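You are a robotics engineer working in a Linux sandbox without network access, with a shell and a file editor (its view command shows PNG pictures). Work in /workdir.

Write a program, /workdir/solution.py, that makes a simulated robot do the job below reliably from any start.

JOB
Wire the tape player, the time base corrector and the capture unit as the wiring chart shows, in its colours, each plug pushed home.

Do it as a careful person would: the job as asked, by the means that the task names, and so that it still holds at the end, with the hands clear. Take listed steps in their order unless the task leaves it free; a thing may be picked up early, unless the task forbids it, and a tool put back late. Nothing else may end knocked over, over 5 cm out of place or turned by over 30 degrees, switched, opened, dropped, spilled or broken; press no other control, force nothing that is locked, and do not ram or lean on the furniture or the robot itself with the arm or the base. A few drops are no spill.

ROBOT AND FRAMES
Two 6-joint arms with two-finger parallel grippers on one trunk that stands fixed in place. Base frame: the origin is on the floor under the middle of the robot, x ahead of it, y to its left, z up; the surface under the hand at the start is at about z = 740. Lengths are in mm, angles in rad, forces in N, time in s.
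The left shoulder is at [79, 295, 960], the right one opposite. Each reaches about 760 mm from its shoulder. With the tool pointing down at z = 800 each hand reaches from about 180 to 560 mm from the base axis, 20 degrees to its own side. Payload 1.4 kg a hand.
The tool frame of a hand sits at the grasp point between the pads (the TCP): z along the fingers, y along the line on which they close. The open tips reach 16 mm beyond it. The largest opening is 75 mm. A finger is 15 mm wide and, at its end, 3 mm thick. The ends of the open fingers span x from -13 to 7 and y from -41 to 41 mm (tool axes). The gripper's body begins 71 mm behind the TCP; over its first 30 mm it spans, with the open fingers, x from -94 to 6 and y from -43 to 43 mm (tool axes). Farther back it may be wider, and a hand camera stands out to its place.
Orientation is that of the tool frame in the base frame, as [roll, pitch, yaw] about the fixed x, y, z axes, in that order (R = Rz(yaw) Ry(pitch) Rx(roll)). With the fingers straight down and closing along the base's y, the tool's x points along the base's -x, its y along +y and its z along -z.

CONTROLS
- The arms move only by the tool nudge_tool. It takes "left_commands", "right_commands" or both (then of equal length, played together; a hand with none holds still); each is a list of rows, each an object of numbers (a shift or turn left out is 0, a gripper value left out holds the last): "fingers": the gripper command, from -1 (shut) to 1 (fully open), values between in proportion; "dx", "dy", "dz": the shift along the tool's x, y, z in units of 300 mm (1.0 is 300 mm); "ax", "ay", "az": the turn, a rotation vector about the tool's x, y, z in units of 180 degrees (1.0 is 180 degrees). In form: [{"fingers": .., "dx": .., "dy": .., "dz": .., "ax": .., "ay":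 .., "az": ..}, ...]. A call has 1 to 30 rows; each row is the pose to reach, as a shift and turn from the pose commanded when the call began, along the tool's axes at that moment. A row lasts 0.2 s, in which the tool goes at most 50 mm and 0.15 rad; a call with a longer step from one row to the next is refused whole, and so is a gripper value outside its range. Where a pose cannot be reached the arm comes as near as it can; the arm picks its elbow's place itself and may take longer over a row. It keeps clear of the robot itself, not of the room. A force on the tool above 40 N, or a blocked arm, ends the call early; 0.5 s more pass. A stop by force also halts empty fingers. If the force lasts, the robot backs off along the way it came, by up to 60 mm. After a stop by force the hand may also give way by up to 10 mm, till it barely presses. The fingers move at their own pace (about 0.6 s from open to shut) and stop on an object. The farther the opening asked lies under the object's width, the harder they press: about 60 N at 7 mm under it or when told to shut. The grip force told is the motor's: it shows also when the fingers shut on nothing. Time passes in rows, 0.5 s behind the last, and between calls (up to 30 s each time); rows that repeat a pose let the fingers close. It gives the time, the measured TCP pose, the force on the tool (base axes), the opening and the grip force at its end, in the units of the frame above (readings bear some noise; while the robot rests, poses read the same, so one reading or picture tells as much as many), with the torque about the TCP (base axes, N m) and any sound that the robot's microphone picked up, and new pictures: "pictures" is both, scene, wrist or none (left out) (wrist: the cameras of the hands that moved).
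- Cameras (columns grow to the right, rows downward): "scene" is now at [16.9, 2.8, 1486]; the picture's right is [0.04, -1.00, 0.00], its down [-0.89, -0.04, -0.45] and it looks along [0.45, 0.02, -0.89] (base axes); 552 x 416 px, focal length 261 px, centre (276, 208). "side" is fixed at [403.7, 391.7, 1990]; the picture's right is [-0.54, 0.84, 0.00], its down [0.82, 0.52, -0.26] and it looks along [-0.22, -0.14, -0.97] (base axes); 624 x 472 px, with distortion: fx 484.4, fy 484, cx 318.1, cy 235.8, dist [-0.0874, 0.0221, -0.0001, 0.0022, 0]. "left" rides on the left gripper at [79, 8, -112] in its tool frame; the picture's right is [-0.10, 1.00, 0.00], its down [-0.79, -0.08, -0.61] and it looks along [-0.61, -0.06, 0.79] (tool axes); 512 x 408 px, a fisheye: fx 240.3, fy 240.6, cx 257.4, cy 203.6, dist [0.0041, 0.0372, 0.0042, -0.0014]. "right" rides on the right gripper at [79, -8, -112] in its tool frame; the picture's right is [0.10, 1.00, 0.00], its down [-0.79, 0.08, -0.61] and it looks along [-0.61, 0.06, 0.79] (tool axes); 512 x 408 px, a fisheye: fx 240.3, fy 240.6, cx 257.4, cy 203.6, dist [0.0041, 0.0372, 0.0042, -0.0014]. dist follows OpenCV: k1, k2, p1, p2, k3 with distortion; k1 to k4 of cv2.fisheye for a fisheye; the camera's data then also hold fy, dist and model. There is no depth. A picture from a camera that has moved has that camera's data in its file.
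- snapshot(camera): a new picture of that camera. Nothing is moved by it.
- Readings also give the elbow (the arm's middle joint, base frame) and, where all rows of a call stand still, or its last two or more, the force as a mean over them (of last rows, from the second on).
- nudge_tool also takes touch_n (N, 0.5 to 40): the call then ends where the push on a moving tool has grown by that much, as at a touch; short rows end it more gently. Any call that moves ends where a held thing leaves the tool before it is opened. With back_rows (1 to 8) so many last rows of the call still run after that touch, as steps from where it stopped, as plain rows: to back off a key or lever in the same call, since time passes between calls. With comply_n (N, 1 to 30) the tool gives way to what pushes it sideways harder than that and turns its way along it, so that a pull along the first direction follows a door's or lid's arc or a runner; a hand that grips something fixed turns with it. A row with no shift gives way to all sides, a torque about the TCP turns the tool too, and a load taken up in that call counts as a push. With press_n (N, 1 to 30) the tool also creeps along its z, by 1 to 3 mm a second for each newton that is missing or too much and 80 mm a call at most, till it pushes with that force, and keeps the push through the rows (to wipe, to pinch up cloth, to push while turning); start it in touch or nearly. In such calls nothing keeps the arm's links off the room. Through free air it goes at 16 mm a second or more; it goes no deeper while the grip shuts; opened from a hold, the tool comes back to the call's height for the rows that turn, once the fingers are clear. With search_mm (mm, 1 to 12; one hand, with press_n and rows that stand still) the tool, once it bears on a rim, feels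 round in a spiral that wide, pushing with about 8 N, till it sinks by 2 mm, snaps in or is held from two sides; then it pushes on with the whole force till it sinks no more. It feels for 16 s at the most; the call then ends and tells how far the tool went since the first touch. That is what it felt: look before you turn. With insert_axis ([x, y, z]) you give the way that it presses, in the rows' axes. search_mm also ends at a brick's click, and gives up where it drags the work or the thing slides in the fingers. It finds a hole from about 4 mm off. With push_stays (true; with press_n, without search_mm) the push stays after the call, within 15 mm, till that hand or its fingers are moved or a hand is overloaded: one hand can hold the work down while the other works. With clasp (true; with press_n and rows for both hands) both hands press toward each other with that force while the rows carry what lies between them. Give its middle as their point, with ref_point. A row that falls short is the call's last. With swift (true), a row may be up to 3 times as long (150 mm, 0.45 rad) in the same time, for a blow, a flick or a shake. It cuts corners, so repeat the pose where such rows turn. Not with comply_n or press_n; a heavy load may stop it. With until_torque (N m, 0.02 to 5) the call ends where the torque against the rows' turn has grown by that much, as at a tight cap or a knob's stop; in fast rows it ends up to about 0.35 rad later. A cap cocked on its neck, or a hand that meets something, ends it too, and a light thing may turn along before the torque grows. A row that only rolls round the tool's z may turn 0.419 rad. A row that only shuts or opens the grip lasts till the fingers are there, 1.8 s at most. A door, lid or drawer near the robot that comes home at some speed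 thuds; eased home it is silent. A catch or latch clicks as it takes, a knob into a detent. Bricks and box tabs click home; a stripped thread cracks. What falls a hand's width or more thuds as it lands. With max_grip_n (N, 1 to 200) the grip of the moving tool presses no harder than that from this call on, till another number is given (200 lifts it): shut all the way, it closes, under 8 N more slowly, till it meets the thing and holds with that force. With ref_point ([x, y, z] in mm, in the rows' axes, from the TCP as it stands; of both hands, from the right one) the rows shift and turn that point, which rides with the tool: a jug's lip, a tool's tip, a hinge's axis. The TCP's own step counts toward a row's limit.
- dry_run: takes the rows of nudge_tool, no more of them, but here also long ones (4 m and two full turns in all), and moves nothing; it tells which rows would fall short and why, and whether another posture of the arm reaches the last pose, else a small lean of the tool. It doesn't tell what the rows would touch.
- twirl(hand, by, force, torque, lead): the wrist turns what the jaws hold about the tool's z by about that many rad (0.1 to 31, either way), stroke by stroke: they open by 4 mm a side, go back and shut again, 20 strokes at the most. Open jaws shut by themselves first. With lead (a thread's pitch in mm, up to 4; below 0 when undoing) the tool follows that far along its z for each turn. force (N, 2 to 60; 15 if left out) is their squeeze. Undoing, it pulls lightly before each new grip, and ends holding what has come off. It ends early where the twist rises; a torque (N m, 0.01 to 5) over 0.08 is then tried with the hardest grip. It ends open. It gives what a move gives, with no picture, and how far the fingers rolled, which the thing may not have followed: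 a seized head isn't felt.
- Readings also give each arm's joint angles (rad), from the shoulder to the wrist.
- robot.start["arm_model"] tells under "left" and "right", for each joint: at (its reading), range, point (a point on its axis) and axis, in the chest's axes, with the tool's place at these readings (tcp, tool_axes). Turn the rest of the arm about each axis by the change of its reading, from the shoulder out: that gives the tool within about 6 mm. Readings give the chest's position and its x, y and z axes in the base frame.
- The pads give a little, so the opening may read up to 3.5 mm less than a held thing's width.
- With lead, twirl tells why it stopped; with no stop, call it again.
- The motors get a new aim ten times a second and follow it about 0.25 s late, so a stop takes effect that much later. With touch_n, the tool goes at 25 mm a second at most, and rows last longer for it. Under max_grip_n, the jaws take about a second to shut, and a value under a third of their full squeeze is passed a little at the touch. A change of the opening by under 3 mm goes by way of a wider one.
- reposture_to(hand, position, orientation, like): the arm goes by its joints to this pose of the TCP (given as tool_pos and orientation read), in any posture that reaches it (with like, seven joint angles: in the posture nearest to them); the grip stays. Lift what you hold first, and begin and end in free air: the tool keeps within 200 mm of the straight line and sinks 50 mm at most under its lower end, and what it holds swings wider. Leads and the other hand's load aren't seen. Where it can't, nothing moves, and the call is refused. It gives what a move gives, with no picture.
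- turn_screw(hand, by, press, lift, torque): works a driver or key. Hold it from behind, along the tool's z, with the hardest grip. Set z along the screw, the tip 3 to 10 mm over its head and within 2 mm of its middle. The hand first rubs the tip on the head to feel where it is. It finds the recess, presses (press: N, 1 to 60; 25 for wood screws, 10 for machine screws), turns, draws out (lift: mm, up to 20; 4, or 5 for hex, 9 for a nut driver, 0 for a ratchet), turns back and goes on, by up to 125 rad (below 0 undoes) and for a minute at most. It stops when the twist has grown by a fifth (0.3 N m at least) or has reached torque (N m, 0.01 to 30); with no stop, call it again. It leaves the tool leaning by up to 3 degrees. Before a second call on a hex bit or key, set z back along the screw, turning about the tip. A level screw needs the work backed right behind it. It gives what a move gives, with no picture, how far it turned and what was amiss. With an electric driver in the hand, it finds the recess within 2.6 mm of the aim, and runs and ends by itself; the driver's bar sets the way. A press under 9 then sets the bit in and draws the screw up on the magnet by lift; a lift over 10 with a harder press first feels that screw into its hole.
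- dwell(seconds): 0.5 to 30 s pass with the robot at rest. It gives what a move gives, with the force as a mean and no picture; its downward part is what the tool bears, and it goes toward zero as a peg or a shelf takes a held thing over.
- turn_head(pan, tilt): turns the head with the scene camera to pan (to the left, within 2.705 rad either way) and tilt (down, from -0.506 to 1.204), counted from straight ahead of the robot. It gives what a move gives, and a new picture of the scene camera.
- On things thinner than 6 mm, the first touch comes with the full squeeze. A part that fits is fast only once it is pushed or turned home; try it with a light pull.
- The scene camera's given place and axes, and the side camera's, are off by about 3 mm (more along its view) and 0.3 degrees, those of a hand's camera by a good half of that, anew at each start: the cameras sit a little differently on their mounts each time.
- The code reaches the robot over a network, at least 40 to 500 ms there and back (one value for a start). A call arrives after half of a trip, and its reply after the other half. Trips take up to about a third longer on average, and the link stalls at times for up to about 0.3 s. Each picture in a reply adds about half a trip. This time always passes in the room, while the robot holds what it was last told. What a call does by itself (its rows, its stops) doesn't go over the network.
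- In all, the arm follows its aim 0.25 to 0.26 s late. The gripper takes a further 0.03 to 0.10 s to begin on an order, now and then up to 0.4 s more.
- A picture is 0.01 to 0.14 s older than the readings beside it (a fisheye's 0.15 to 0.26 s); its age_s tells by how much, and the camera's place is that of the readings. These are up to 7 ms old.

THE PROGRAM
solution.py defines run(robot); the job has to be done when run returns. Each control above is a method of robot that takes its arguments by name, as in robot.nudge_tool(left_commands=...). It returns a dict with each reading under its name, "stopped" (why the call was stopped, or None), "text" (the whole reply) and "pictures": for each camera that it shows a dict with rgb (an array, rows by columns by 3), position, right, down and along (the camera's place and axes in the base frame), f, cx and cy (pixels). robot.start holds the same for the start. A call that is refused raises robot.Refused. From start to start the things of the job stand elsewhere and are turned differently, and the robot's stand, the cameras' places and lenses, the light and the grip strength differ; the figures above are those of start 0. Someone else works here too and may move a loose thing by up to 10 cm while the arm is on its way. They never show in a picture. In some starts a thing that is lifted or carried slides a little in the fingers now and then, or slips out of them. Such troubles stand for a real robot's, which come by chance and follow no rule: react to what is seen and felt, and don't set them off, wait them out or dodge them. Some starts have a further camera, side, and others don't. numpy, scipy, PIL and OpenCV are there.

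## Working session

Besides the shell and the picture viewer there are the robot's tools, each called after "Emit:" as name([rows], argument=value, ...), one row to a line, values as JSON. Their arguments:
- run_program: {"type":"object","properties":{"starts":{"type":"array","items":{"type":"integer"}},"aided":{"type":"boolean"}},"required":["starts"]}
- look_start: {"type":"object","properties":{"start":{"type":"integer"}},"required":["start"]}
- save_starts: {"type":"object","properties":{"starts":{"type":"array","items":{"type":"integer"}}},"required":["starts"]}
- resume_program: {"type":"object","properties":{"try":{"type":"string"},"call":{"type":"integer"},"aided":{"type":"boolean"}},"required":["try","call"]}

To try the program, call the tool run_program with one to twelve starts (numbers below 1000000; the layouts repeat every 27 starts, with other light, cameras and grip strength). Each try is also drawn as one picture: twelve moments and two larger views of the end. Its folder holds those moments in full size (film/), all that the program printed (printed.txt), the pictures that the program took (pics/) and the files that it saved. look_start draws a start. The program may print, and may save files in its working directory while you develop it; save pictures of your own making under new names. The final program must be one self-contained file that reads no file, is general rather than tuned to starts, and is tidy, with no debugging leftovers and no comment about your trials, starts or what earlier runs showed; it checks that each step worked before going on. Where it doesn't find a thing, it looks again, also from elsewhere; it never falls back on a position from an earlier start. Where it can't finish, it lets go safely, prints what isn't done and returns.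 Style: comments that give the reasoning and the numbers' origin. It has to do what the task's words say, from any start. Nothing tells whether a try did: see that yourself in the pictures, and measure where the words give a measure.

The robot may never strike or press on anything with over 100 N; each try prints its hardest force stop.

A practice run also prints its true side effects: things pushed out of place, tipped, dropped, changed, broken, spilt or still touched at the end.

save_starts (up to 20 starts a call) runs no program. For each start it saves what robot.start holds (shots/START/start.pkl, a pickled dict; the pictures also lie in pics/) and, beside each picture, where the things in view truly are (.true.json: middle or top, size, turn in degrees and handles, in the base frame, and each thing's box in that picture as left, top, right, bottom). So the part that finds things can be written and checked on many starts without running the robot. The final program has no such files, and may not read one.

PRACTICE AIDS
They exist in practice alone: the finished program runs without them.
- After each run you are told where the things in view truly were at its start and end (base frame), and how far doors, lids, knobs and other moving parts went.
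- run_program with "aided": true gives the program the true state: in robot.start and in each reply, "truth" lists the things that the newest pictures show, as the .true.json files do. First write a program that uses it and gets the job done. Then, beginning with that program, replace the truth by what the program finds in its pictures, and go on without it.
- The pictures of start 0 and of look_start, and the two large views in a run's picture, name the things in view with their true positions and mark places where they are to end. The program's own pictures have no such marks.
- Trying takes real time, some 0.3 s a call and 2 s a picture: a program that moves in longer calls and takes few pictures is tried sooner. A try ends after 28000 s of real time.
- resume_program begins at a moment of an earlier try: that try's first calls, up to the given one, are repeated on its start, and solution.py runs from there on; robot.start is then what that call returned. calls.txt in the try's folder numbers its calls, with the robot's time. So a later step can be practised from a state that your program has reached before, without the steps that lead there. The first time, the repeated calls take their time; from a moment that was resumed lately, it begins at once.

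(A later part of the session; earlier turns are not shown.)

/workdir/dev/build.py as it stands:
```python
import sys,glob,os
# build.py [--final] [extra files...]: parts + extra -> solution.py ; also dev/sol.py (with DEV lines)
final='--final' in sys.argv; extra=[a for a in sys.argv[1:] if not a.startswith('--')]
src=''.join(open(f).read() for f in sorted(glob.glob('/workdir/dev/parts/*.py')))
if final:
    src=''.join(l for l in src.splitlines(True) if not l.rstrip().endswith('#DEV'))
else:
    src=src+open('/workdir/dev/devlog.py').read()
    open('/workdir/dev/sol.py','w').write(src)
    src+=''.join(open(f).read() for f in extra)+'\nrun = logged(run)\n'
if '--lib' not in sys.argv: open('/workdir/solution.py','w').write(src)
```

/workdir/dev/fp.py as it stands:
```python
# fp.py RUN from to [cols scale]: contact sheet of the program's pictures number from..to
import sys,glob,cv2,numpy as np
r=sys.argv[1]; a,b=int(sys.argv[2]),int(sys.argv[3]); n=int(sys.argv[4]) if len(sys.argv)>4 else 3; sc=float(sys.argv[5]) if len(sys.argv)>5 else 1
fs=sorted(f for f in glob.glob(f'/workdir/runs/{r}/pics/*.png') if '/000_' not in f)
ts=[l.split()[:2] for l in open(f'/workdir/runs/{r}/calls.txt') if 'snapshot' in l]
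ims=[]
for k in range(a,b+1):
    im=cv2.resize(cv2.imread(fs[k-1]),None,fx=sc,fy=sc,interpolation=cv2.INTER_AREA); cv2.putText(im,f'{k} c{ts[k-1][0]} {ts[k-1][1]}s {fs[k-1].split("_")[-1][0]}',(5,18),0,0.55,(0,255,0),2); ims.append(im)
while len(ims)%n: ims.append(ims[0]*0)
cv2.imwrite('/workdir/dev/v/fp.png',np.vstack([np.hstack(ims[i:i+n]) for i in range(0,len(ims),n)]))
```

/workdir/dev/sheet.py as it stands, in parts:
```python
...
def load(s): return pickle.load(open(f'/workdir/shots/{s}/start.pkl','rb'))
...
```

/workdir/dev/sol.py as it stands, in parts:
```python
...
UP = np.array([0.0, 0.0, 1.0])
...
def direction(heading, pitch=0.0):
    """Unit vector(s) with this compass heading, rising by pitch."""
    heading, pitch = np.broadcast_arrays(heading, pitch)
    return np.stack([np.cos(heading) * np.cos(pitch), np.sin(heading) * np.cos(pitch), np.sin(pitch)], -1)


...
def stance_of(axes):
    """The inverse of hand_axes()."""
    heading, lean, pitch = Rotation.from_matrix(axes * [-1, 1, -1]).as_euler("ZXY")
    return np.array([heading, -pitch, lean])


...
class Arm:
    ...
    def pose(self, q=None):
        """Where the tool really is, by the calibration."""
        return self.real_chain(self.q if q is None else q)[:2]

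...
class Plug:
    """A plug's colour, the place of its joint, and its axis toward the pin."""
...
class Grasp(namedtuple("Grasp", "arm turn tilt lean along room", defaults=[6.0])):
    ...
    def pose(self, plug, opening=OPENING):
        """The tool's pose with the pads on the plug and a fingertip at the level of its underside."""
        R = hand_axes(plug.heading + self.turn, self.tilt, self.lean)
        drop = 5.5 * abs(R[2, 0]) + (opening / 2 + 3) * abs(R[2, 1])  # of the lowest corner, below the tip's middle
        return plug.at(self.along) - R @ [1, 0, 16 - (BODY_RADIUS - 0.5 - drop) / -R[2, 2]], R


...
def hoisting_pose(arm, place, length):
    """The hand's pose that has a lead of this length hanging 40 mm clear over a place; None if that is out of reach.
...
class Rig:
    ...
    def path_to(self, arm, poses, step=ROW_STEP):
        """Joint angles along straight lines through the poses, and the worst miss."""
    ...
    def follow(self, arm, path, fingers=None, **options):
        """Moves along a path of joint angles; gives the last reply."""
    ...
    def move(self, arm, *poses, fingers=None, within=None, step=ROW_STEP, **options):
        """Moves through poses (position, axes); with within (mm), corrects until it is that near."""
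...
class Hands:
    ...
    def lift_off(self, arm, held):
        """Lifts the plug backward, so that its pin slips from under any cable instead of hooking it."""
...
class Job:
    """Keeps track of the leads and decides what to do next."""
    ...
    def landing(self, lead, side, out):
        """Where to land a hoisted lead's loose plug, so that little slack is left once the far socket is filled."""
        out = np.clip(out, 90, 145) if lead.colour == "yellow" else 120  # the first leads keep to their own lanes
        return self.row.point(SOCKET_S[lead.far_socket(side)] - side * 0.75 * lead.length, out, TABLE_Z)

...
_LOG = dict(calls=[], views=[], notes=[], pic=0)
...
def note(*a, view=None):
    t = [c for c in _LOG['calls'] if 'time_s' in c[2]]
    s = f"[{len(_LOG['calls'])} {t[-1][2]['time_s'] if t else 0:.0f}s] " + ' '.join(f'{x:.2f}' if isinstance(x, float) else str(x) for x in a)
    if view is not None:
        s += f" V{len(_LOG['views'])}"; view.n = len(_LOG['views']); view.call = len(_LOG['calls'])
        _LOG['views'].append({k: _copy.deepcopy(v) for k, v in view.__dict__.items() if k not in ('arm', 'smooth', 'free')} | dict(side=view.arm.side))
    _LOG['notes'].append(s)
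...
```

View /workdir/dev/v/fp1.png

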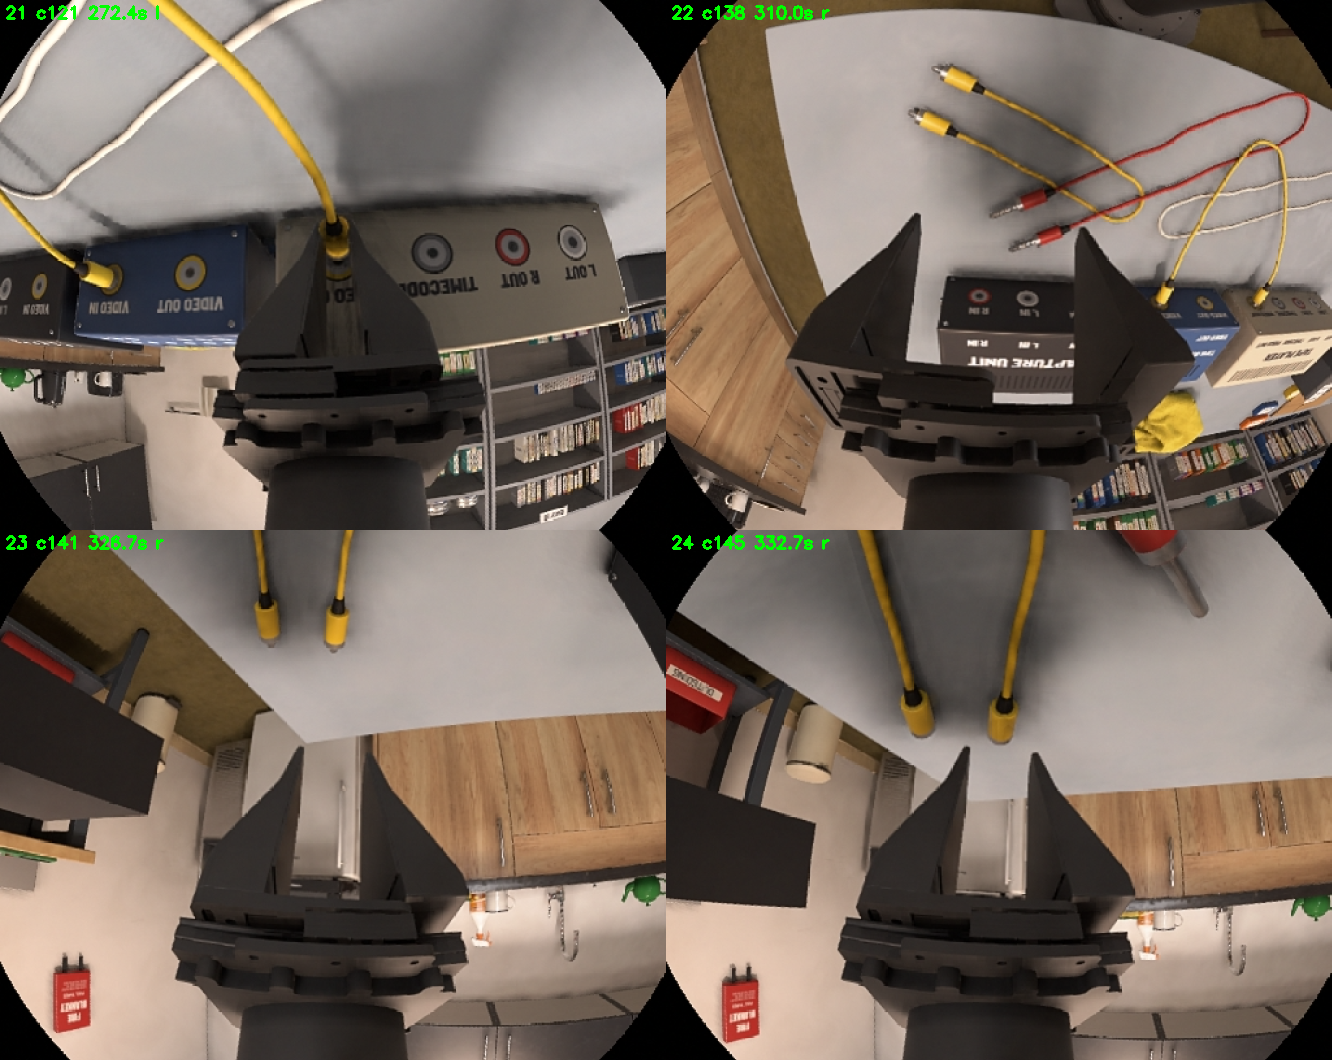

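View /workdir/dev/v/fp2.png

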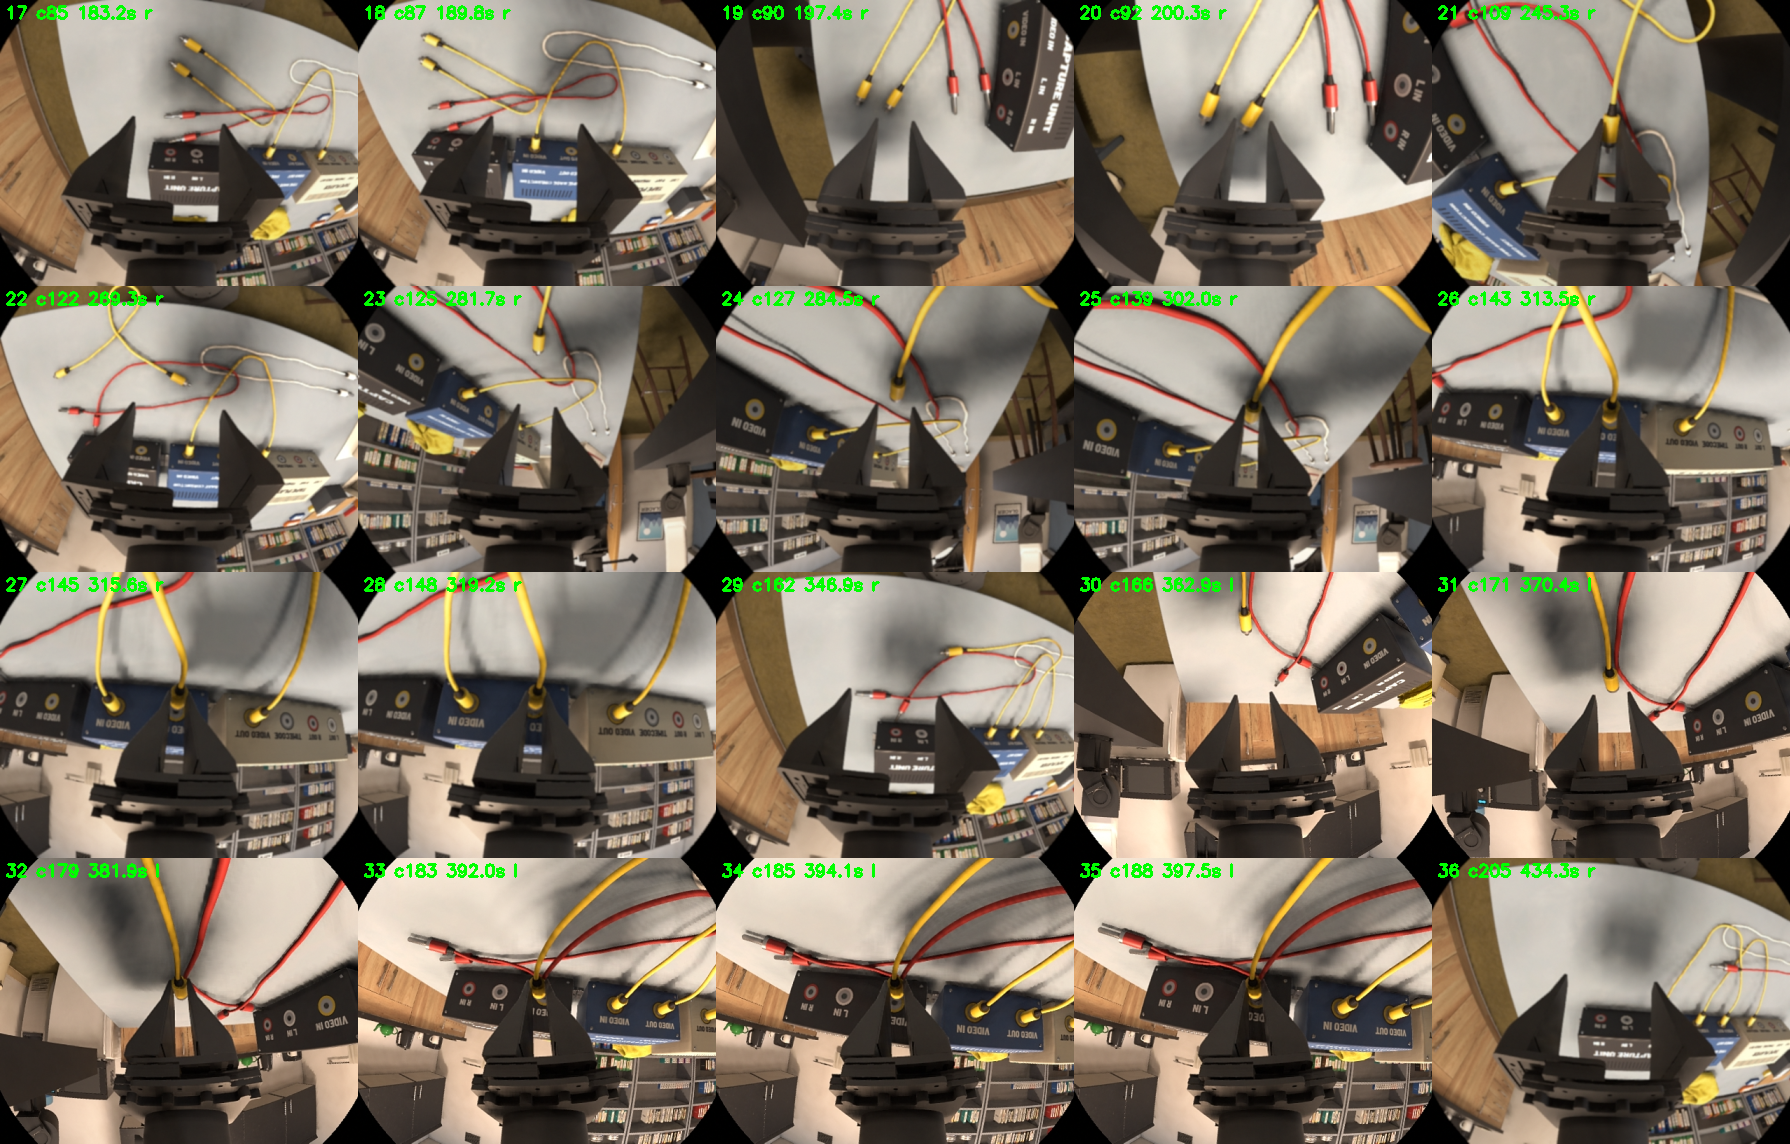

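View /workdir/dev/v/fp.png

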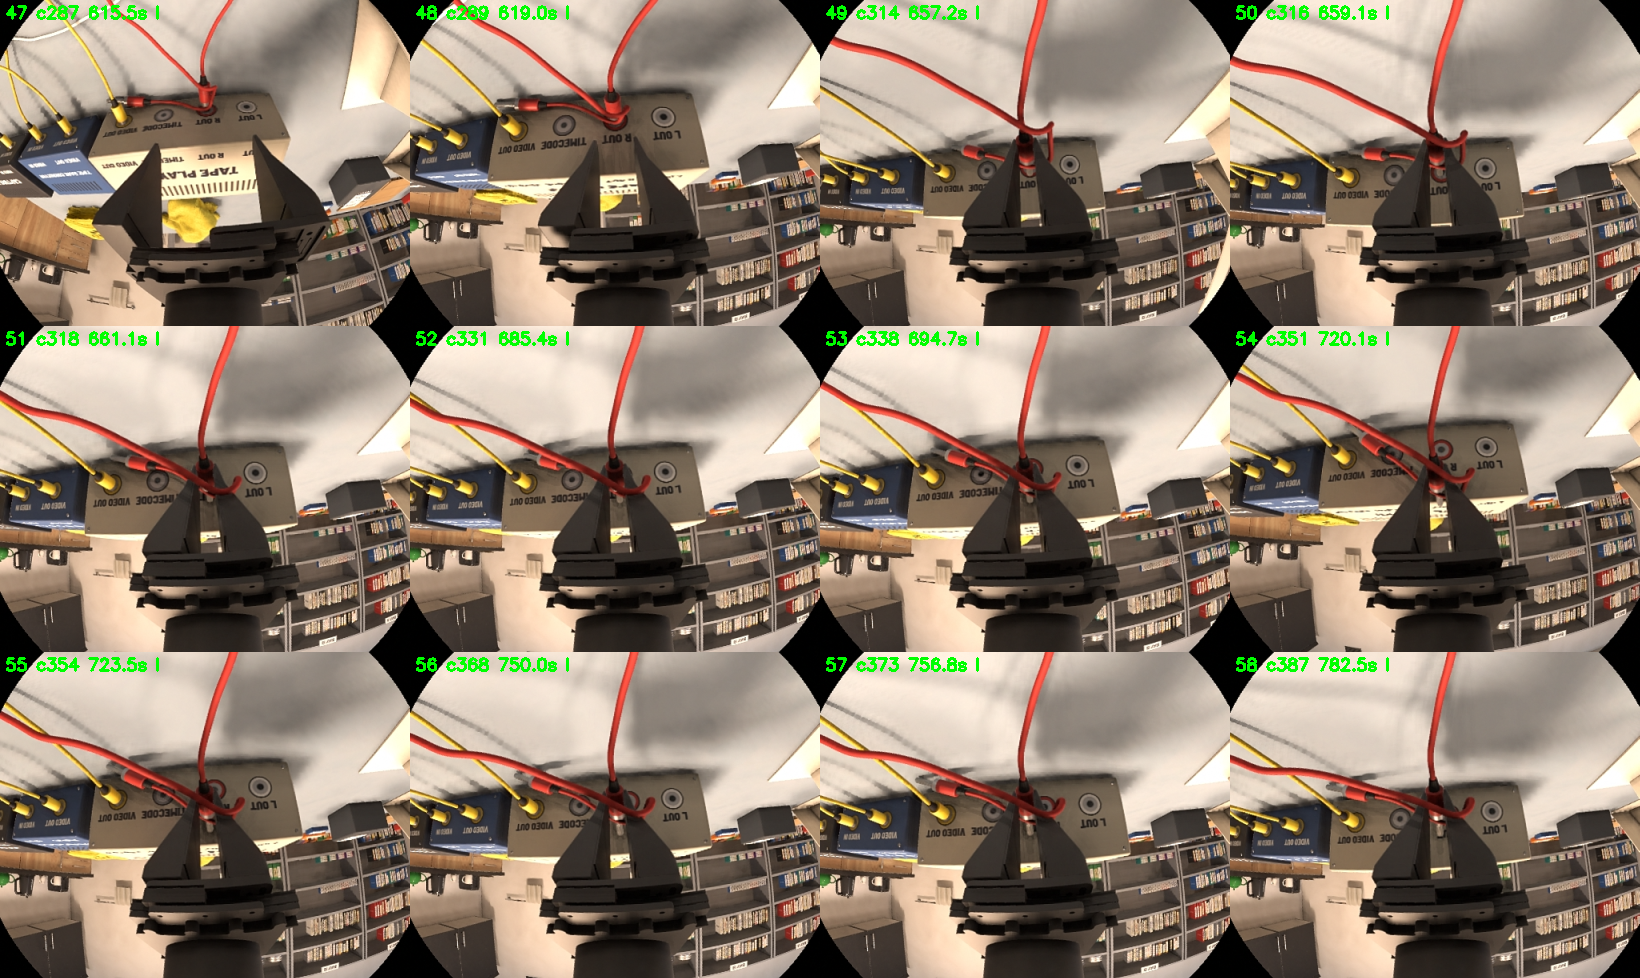

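```bash
cd /workdir/dev; cat > z1.py <<'EOF'
import sys,glob,cv2,numpy as np
def pic(r,k):
    fs=sorted(f for f in glob.glob(f'/workdir/runs/{r}/pics/*.png') if '/000_' not in f); return cv2.imread(fs[k-1])
def crop(r,k,x,y,w=130,h=100,z=4):
    im=pic(r,k)[max(y-h//2,0):max(y-h//2,0)+h,x-w//2:x+w//2]; im=cv2.resize(im,None,fx=z,fy=z,interpolation=cv2.INTER_CUBIC); cv2.putText(im,f'{r[-4:]} {k}',(5,18),0,0.6,(0,255,0),2); return im
ims=[crop('022_start1006',22,325,155),crop('022_start1012',17,360,155),crop('022_start1012',31,330,140),crop('022_start1012',32,280,180),crop('022_start1012',37,320,160),crop('022_start1012',41,250,170)]
cv2.imwrite('v/fp.png',np.vstack([np.hstack(ims[:3]),np.hstack(ims[3:])]))
EOF
python z1.py; ls ../shots
```

```text
0
1
10
11
12
13
14
15
16
17
18
19
2
20
21
22
23
24
25
26
3
4
5
6
7
8
9
```

View /workdir/dev/v/fp.png

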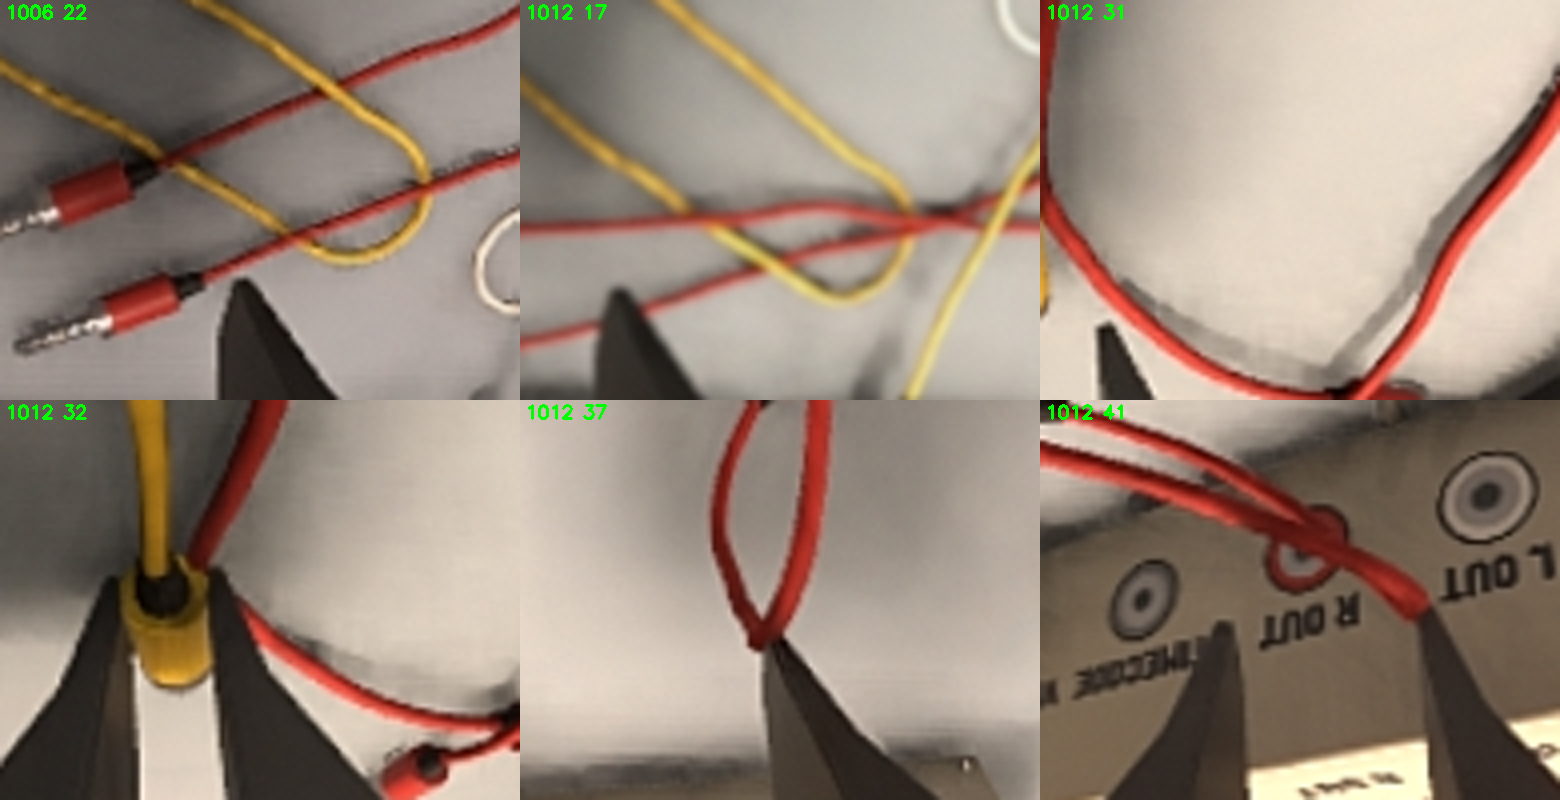

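```bash
cd /workdir/dev
cat > z2.py <<'EOF'
import sys,glob,cv2,numpy as np,pickle,json
ims=[]
for s in range(27):
    p=pickle.load(open(f'/workdir/shots/{s}/start.pkl','rb'))
    print(s,list(p['pictures']),end='; ')
EOF
python z2.py; echo; ls ../runs; sed -n 1,60p h2.py; grep -n "#DEV" parts/*.py | cut -c1-200
```

```text
0 ['scene', 'right', 'left', 'side']; 1 ['scene', 'right', 'left', 'side']; 2 ['scene', 'right', 'left', 'side']; 3 ['scene', 'right', 'left', 'side']; 4 ['scene', 'right', 'left', 'side']; 5 ['scene', 'right', 'left', 'side']; 6 ['scene', 'right', 'left', 'side']; 7 ['scene', 'right', 'left', 'side']; 8 ['scene', 'right', 'left', 'side']; 9 ['scene', 'right', 'left', 'side']; 10 ['scene', 'right', 'left', 'side']; 11 ['scene', 'right', 'left', 'side']; 12 ['scene', 'right', 'left', 'side']; 13 ['scene', 'right', 'left', 'side']; 14 ['scene', 'right', 'left', 'side']; 15 ['scene', 'right', 'left', 'side']; 16 ['scene', 'right', 'left', 'side']; 17 ['scene', 'right', 'left', 'side']; 18 ['scene', 'right', 'left', 'side']; 19 ['scene', 'right', 'left', 'side']; 20 ['scene', 'right', 'left', 'side']; 21 ['scene', 'right', 'left', 'side']; 22 ['scene', 'right', 'left', 'side']; 23 ['scene', 'right', 'left', 'side']; 24 ['scene', 'right', 'left', 'side']; 25 ['scene', 'right', 'left', 'side']; 26 ['scene', 'right', 'left', 'side']; 
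002_start1
004_start0
005_start0
005_start1
005_start14
005_start17
006_start0
007_start0
008_start0
009_start0
010_start0
011_start0
012_start0
013_start0
013_start9
014_start0
014_start10
014_start20
014_start9
015_start10
015_start20
015_start24
015_start26
015_start37
015_start9
016_start0
016_start1
016_start10
016_start11
016_start12
016_start2
016_start3
016_start4
016_start6
016_start7
016_start8
016_start9
017_start11
017_start13
017_start16
017_start17
017_start2
017_start22
017_start23
017_start3
017_start4
017_start5
017_start6
017_start7
018_start13
018_start2
018_start23
018_start7
019_start28
019_start32
019_start35
019_start38
019_start41
019_start42
019_start43
019_start44
019_start45
019_start46
019_start48
019_start52
020_start27
020_start29
020_start30
020_start31
020_start33
020_start36
020_start39
020_start47
020_start49
020_start51
020_start53
020_start64
021_start0
021_start1
021_start10
021_start11
021_start2
021_start3
021_start4
021_start5
021_start6
021_start7
021_start8
021_start9
022_start1001
022_start1002
022_start1003
022_start1004
022_start1005
022_start1006
022_start1007
022_start1008
022_start1009
022_start1010
022_start1011
022_start1012
import pickle,time,sys
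from u import *
from sol import *
import sol
class Stub:
    def __init__(s,st): s.start=st
class NoClutter:
    def around(s,p): return 0.0
for n in map(int,sys.argv[1:]):
    st=pickle.load(open(f'/workdir/shots/{n}/start.pkl','rb')); job=Job(Stub(st)); row=job.row
    row.place=pickle.load(open('rows27.pkl','rb'))[n]
    P=[Plug(col,cc-d*(14 if col=='yellow' else 24),d) for col,cc,d in plugs0(n)]
    o=[]
    for lead in job.leads:
        lead.trailing=row.point(ROW_MIDDLE-260*lead.side,130)
        for pl in sorted(P,key=lambda p:row.local(p.middle)[1]):
            s,out,_=row.local(pl.middle)
            if pl.colour!=lead.colour or (s<270)!=(lead.side>0): continue
            t=time.time(); r=job.plan_for(lead,pl,NoClutter(),(6.,-2.))
            d='None' if not r else f"{r[1].arm.side[0]}{'H' if r[4] is not None else '-'} r{r[1].risk:.1f}"+(f">{row.local(r[2].joint)[0]:.0f},h{np.degrees(r[2].heading):.0f}" if r[2] else '')
            o.append(f"{lead.colour[0]}{out:.0f}:{d}({time.time()-t:.0f}s)")
        row.plugged|=set(lead.sockets)
    print(n,np.round(row.place[:2]),*o,flush=True)
parts/30_row.py:229:            view.miss = miss  #DEV
parts/40_plug.py:80:    def __repr__(self):  #DEV
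parts/40_plug.py:81:        return f"<{self.colour} {self.joint.round(1)} h{np.degrees(self.heading):.1f} p{np.degrees(np.arcsin(self.axis[2])):.1f} s{self.score:.2f}>"  #DEV
parts/50_rig.py:46:        note("send", arm.side, len(aims), "slack", np.degrees(slack), "F", arm.force, "w", arm.width, reply["stopped"])  #DEV
parts/50_rig.py:92:            note("  off", at - p, np.degrees(rotvec(axes @ R.T)))  #DEV
parts/50_rig.py:126:                note("  way", height, detour, "room", room, "miss", miss, "jump", jump)  #DEV
parts/50_rig.py:172:        view.row_place, view.cal = self.row.place, arm.cal.copy()  #DEV
parts/50_rig.py:173:        note("look", arm.side, view.marks, "tcp", view.tcp, view=view)  #DEV
parts/60_hands.py:63:            note("grip", arm.width)  #DEV
parts/60_hands.py:65:                self.rig.look(arm, calibrate=False)  #DEV
parts/60_hands.py:92:        note("hover", plug, seen)  #DEV
parts/60_hands.py:113:        note("low", plug, disagreement)  #DEV
parts/60_hands.py:119:        note("down", (arm.pose()[0] - p) @ hand_axes(stance_of(R)[0], 0) * [-1, 1, -1], arm.force)  #DEV
parts/60_hands.py:128:            prior = held  #DEV
parts/60_hands.py:130:            note("HELD", prior.joint, prior.axis, held.joint, arm.width)  #DEV
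parts/60_hands.py:131:            _LOG.setdefault("held", []).append((len(_LOG["views"]) - 1, prior.__dict__, held.__dict__))  #DEV
parts/60_hands.py:152:        probe(self.rig, "TOP", arm)  #DEV
parts/60_hands.py:154:        probe(self.rig, "LOW", arm)  #DEV
parts/60_hands.py:166:        note("LAID", plug, arm.width)  #DEV
parts/60_hands.py:182:        note("OUTCOME", outcome)  #DEV
parts/60_hands.py:214:        note("PUSHED", socket, short)  #DEV
parts/60_hands.py:277:        note("  press", forces, "tip", self.tip(), "F", self.arm.force)  #DEV
parts/60_hands.py:289:        note("LAND", self.socket, right, up, "tip", self.tip(), "held", self.held.joint)  #DEV
parts/60_hands.py:303:        note("  rub tip", self.tip(), "F", self.arm.force)  #DEV
parts/60_hands.py:314:            note("SQUARE", error)  #DEV
parts/60_hands.py:353:                note("HOME", self.socket, self.held.colour, arm.side, "panel %.1f end %.1f" % (panel, self.true_gap()))  #DEV
parts/60_hands.py:358:            note("NOSNAP panel %.1f end %.1f" % (panel, self.true_gap()), self.tip())  #DEV
parts/60_hands.py:362:            note("  back", self.tip(), "F", arm.force)  #DEV
parts/70_job.py:115:            note("survey", place, plugs)  #DEV
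parts/70_job.py:171:                    note("first spot", move.spot)  #DEV
parts/70_job.py:196:            probe(self.rig, "END", arm)  #DEV
parts/70_job.py:206:        note("PLAN", socket, plug, np.round(self.row.local(plug.middle)[:2]), grasp.arm.side, np.degrees(grasp[1:4]), grasp.along, spot, "room", grasp.room, "HOIST" * (landing is n
parts/70_job.py:212:            note("PICK FAILED", outcome)  #DEV
parts/70_job.py:231:                note("HAUL", anchor, arm.side, "to", socket, spot)  #DEV
parts/70_job.py:283:            note("INSPECT", socket, view.marks, "ring", SOCKET_S[socket] in rings, "score", float(scores.max()), int(scores.argmax()) - 3, found[socket], f"V{view.n}")  #DEV
parts/70_job.py:327:        note("REFUSED", _tb.format_exc())  #DEV
```

```bash
cd /workdir/dev; cat xbase.py | head -50; echo ------; cat xfault.py; echo -----; cat u.py | head -60; cat vw.py
```

```text
D=np.radians
def setup(robot):
    rig=Rig(robot)
    L,R=rig.arms['left'],rig.arms['right']
    for a in (L,R): rig.move(a,(np.array([300,a.sign*300,990.]),hand_axes(0,0)))
    for a in (R,L):
        rig.move(a,(np.array([340,a.sign*120,910.]),hand_axes(0,D(33)))); rig.look(a,True)
        if a is R: rig.move(a,(np.array([300,a.sign*330,990.]),hand_axes(0,0)))
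    return rig
flat=lambda p,V:fit_plug(V,p,[[2,0,0],[0,2,0]],[[0,0,.1]])
def truth(rig):
    r=rig.robot.snapshot(camera='left'); note('truth',[(t['name'][0],t['centre'],t['yaw'],t.get('tilt')) for t in r.get('truth',[]) if 'plug' in t['name'] and t['centre'][2]>752])
------

_deliver, _choose, _hoist, _init, _travel = Job.deliver, Job.choose, Hands.hoist, Job.__init__, Rig.travel
_F = {}
def _i(self, robot):
    _init(self, robot)
    rng = np.random.default_rng(int(abs(sum(robot.start['left_tool_pos'])) * 10))
    a, b = rng.permutation(4)[:2]
    _F.update(dangle=self.leads[a], force=self.leads[a], drop=self.leads[b], when=str(rng.choice(['rise', 'top', 'carry', 'second'])), armed=None)
    note('FAULTS dangle', a, 'drop', b, _F['when'])
def _slip(rig, arm):
    note('FAULT drop', arm.pose()[0]); rig.grip(arm, 40); rig.grip(arm, 0); _F['armed'] = None; probe(rig, 'DROPPED', arm)
def _d(self, lead, grasp, held, spot, socket, landing):
    if lead is _F['dangle'] and landing is not None:
        _F['dangle'] = None
        far = self.row.point(self.row.local(landing)[0], 275, TABLE_Z)
        if hoisting_pose(grasp.arm, far, lead.length):
            landing = far; note('FAULT dangle')
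    if lead is _F['drop'] and (_F['when'] == 'second') == bool(self.anchors(lead)):
        _F['drop'] = None; _F['armed'] = _F['when']
    _deliver(self, lead, grasp, held, spot, socket, landing)
    _F['armed'] = None
def _h(self, arm, held, top, axes):
    if _F['armed'] == 'rise':
        p, R = arm.pose(); self.rig.move(arm, (np.r_[p[:2], 980], R)); _slip(self.rig, arm)
    if _F['armed'] == 'top':
        p, R = arm.pose(); self.rig.move(arm, (np.r_[p[:2], 980], R), (top + 55 * (axes @ held.axis) * [1, 1, 0], axes)); _slip(self.rig, arm)
        self.rig.move(arm, (top - 75 * UP, axes)); return
    _hoist(self, arm, held, top, axes)
def _t(self, arm, p, R, fingers=None, held=None, high=False):
    if held is not None and _F['armed'] in ('carry', 'second'):
        mid = p + 0.3 * (arm.pose()[0] - p); mid[2] = max(mid[2], 950 if high else 820)
        _travel(self, arm, mid, R, held=held, high=high); _slip(self, arm)
    return _travel(self, arm, p, R, fingers, held, high)
def _c(self, lead):
    move = _choose(self, lead)
    if lead is _F['force'] and self.anchors(lead):
        _F['force'] = None; note('FAULT forced' if move else 'FAULT real'); probe(self.rig, 'BEFORE', self.rig.arms['left']); return None
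    return move
Job.deliver, Job.choose, Hands.hoist, Job.__init__, Rig.travel = _d, _c, _h, _i, _t
-----
import pickle,cv2,numpy as np,glob,json,os
def log(run): return pickle.load(open(glob.glob(f'/workdir/runs/{run}*/log.pkl')[0],'rb'))
def sheet(ims,fn,n=3,labels=None,scale=1):
    out=[]
    for i,im in enumerate(ims):
        im=np.ascontiguousarray(im[:,:,::-1]).copy()
        if scale!=1: im=cv2.resize(im,None,fx=scale,fy=scale,interpolation=cv2.INTER_CUBIC if scale>1 else cv2.INTER_AREA)
        if labels: cv2.putText(im,str(labels[i]),(5,18),0,0.55,(0,0,255),2)
        out.append(im)
    H=max(i.shape[0] for i in out); W=max(i.shape[1] for i in out)
    out=[cv2.copyMakeBorder(i,0,H-i.shape[0],0,W-i.shape[1],0) for i in out]
    while len(out)%n: out.append(out[0]*0)
    cv2.imwrite('/workdir/dev/v/'+fn,np.vstack([np.hstack(out[i:i+n]) for i in range(0,len(out),n)]))
from scipy.spatial.transform import Rotation as Ro
from scipy.optimize import least_squares
np.set_printoptions(suppress=True,linewidth=170,precision=2)
def camR(p): return Ro.from_matrix(np.array([p['right'],p['down'],p['along']]).T).as_matrix()
def projc(p,c):
    if p.get('model')=='fisheye':
        r=np.hypot(c[...,0],c[...,1])+1e-9; th=np.arctan2(r,c[...,2]); k=p['dist']
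        d=th*(1+k[0]*th**2+k[1]*th**4+k[2]*th**6+k[3]*th**8)
        return np.stack([p['cx']+p['f']*d*c[...,0]/r,p['cy']+p['fy']*d*c[...,1]/r],-1)
    x=c[...,0]/c[...,2]; y=c[...,1]/c[...,2]
    if 'dist' in p:
        k1,k2,p1,p2,k3=p['dist']; r2=x*x+y*y; g=1+k1*r2+k2*r2**2+k3*r2**3
        x,y=x*g+2*p1*x*y+p2*(r2+2*x*x),y*g+p1*(r2+2*y*y)+2*p2*x*y
    return np.stack([p['cx']+p['f']*x,p['cy']+p.get('fy',p['f'])*y],-1)
def proj(p,X,R=None,t=None):
    R=camR(p) if R is None else R; t=p['position'] if t is None else t
    return projc(p,(np.asarray(X,float)-t)@R)
def rect(p,o,a,b,ra,rb,s,R=None,t=None):
    A,B=np.meshgrid(np.arange(*ra,s),np.arange(*rb,s))
    X=np.array(o)+A[...,None]*np.array(a)+B[...,None]*np.array(b)
    u=proj(p,X,R,t).astype(np.float32)
    return cv2.remap(p['rgb'],u[...,0],u[...,1],cv2.INTER_CUBIC)
def truth0(st):
    seen={}
    for f in glob.glob(f'/workdir/shots/{st%27}/pics/*.true.json'):
        for t in json.load(open(f))['things']: seen[(t['name'],tuple(t['centre']))]=t
    return list(seen.values())
def plugs0(st):
    out=[]
    for t in truth0(st):
        if 'plug' in t['name']:
            c=np.array(t['centre']); a=np.radians(t['yaw']+90); d=np.array([np.cos(a),np.sin(a),0]); d*=np.sign(d[1]*c[1]); out.append((t['name'].split()[0],c,d))
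    return out
def LOG(run): return pickle.load(open(sorted(glob.glob(f'/workdir/runs/{run}*/log.pkl'))[0],'rb'))
class views:
    def __init__(s,L): s.L=L['views']
    def __len__(s): return len(s.L)
    def __getitem__(s,i):
        import sol
        v=sol.View.__new__(sol.View); v.__dict__.update(s.L[i]); v.free=v.outside_hand()
        v.smooth=np.dstack([cv2.GaussianBlur(v.rgb.astype(np.float32),(0,0),0.6),v.free]); return v
def outline(v,plug,half=45,scale=4,c=None):
    c=v.pixels(plug.middle) if c is None else c; g=(np.arange(2*half*scale)+.5)/scale-half
    U=np.stack(np.meshgrid(g+c[0],g+c[1]),-1).astype(np.float32)
    im=cv2.remap(v.rgb,U[...,0],U[...,1],cv2.INTER_CUBIC); im=(255*(im/255)**.7).astype(np.uint8)
    sh,_=plug.cover(v.eye,v.rays(U.reshape(-1,2)),.05/240); lab=np.where(sh.max(0)>.5,sh.argmax(0),9).reshape(U.shape[:2]).astype(np.uint8)
    e=(lab!=np.roll(lab,1,0))|(lab!=np.roll(lab,1,1)); im[e]=(0,255,0); return im
# vw.py RUN v1 v2 ... [-s scale] [-n cols] [-c half] : sheet of logged views (upright)
from u import *
import sys
a=sys.argv[1:]; opt={'-s':1.0,'-n':3,'-c':0}
for k in opt:
    if k in a: i=a.index(k); opt[k]=float(a[i+1]); del a[i:i+2]
ims=[];lab=[]
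for x in a:
    if '_start' in x: L=pickle.load(open(f'/workdir/runs/{x}/log.pkl','rb')); r=x; continue
    v=L['views'][int(x)]; im=v['rgb'][::-1,::-1]; h=int(opt['-c'])
    if h: im=im[max(215-h,0):215+h,256-h:256+h]
    ims.append(im); lab.append(f"{r[9:]} V{x} c{v['call']} {v['side'][0]}")
sheet(ims,'vw.png',int(opt['-n']),lab,opt['-s'])
```

Emit:
save_starts(starts=[1006,1012])

```text
shots/1006: start.pkl, pics/000_scene.true.json, pics/000_right.true.json, pics/000_left.true.json, pics/000_side.true.json
shots/1012: start.pkl, pics/000_scene.true.json, pics/000_right.true.json, pics/000_left.true.json, pics/000_side.true.json
```

```bash
cd /workdir/dev; cat > mkres.py <<'EOF'
# mkres.py START file: resume test program = dev parts + embedded arm model + file
import sys,pickle,subprocess
st=pickle.load(open(f'/workdir/shots/{sys.argv[1]}/start.pkl','rb'))
import json
m=json.loads(json.dumps({k:st[k] for k in ('arm_model','chest axes','chest position')},default=lambda x:x.tolist()))
open('/workdir/dev/xmodel.py','w').write(f'''
_MODEL={m!r}
def resumed(robot):
    robot.start=dict(robot.start); robot.start.update(_MODEL)
    return Job(robot)
def shot(rig,tag,cams=('scene','side')):
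    for c in cams:
        r=rig.robot.snapshot(camera=c); t=r.get('truth',[]); t=t.get('things',[]) if isinstance(t,dict) else t
        _LOG.setdefault('shots',[]).append((tag,c,r['pictures'][c]['rgb']))
    note('SHOT',tag,[(x['name'][0]+x['name'].split()[1][0],*np.round(x['centre']).astype(int).tolist()) for x in t if 'plug' in x['name'] or 'lead' in x['name']])
''')
subprocess.run(['python','build.py','xmodel.py',sys.argv[2]],cwd='/workdir/dev')
EOF
cat > y1.py <<'EOF'

def run(robot):
    job=resumed(robot); rig=job.rig; arm=rig.arms['right']; job.row.place=np.array([486.,-100.,0.])
    p,R=arm.pose(); note('at',p,np.degrees(stance_of(R)),arm.width)
    held=Plug('yellow',[1,0,10],R.T@direction(stance_of(R)[0]))
    shot(rig,'start')
    job.hands.lift_off(arm,held); shot(rig,'off')
    lead=job.leads[1]; landing=job.landing(lead,-1,170); top,axes=hoisting_pose(arm,landing,lead.length)
    top=top+55*(axes@held.axis)*[1,1,0]
    p,R=arm.pose()
    path,_=rig.path_to(arm,[(np.r_[p[:2],980],R),(top,axes)])
    note('path',len(path),landing,top)
    for i in range(0,len(path),3):
        rig.follow(arm,path[i:i+3]); shot(rig,f'z{arm.pose()[0][2]:.0f}')
    rig.move(arm,(top-75*UP,axes),step=2.8); shot(rig,'low')
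EOF
python mkres.py 1006 y1.py; python -c "
import pickle
st=pickle.load(open('/workdir/shots/1006/start.pkl','rb')); print(list(st['pictures']))
st=pickle.load(open('/workdir/shots/1012/start.pkl','rb')); print(list(st['pictures']))
print(pickle.load(open('/workdir/dev/rows27.pkl','rb'))[7])"
```

```text
['scene', 'right', 'left', 'side']
['scene', 'right', 'left', 'side']
[ 4.84223897e+02 -1.00428960e+02  1.42728371e-03]
```

Emit:
resume_program(try="022_start1006", call=153, aided=true)

```text
start 1006: the program ran to its end; ended at 380 s after 36 calls; force stops 0; side effects: dub lead yellow b is still touched; picture: runs/024_start1006/film.png
truly, at the start (base frame, mm): white lead middle [354.0, -47.0, 742.0]; white plug middle [269.0, 127.0, 747.0], turned -167.0 degrees; white plug middle [309.0, 141.0, 747.0], turned -165.0 degrees; red lead middle [312.0, -159.0, 743.0]; red plug middle [390.0, -336.0, 747.0], turned -155.0 degrees; red plug middle [428.0, -314.0, 747.0], turned -13.0 degrees; yellow lead middle [447.0, 74.0, 743.0]; yellow plug middle [376.0, 174.0, 747.0], turned 43.0 degrees; yellow plug middle [414.0, 192.0, 747.0], turned -163.0 degrees; yellow lead middle [348.0, -298.0, 743.0]; yellow plug middle [278.0, -398.0, 747.0], turned -15.0 degrees; yellow plug middle [317.0, -419.0, 747.0], turned -23.0 degrees
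truly, at the end (base frame, mm): white lead middle [350.0, -38.0, 742.0]; white plug middle [265.0, 135.0, 747.0], turned 126.0 degrees; white plug middle [304.0, 150.0, 747.0], turned 177.0 degrees; red lead middle [302.0, -369.0, 762.0]; red plug middle [318.0, -365.0, 747.0], turned -133.0 degrees; red plug middle [454.0, -308.0, 747.0], turned 64.0 degrees; yellow lead middle [357.0, -77.0, 758.0]; yellow plug middle [471.0, 8.0, 776.0], turned -113.0 degrees; yellow plug middle [471.0, -161.0, 776.0], turned 94.0 degrees; yellow lead middle [351.0, -398.0, 960.0]; yellow plug middle [334.0, -428.0, 759.0], turned -166.0 degrees; yellow plug middle [363.0, -443.0, 1171.0], turned 155.0 degrees; wiring chart middle [381.0, 533.0, 873.0], turned -78.0 degrees
```

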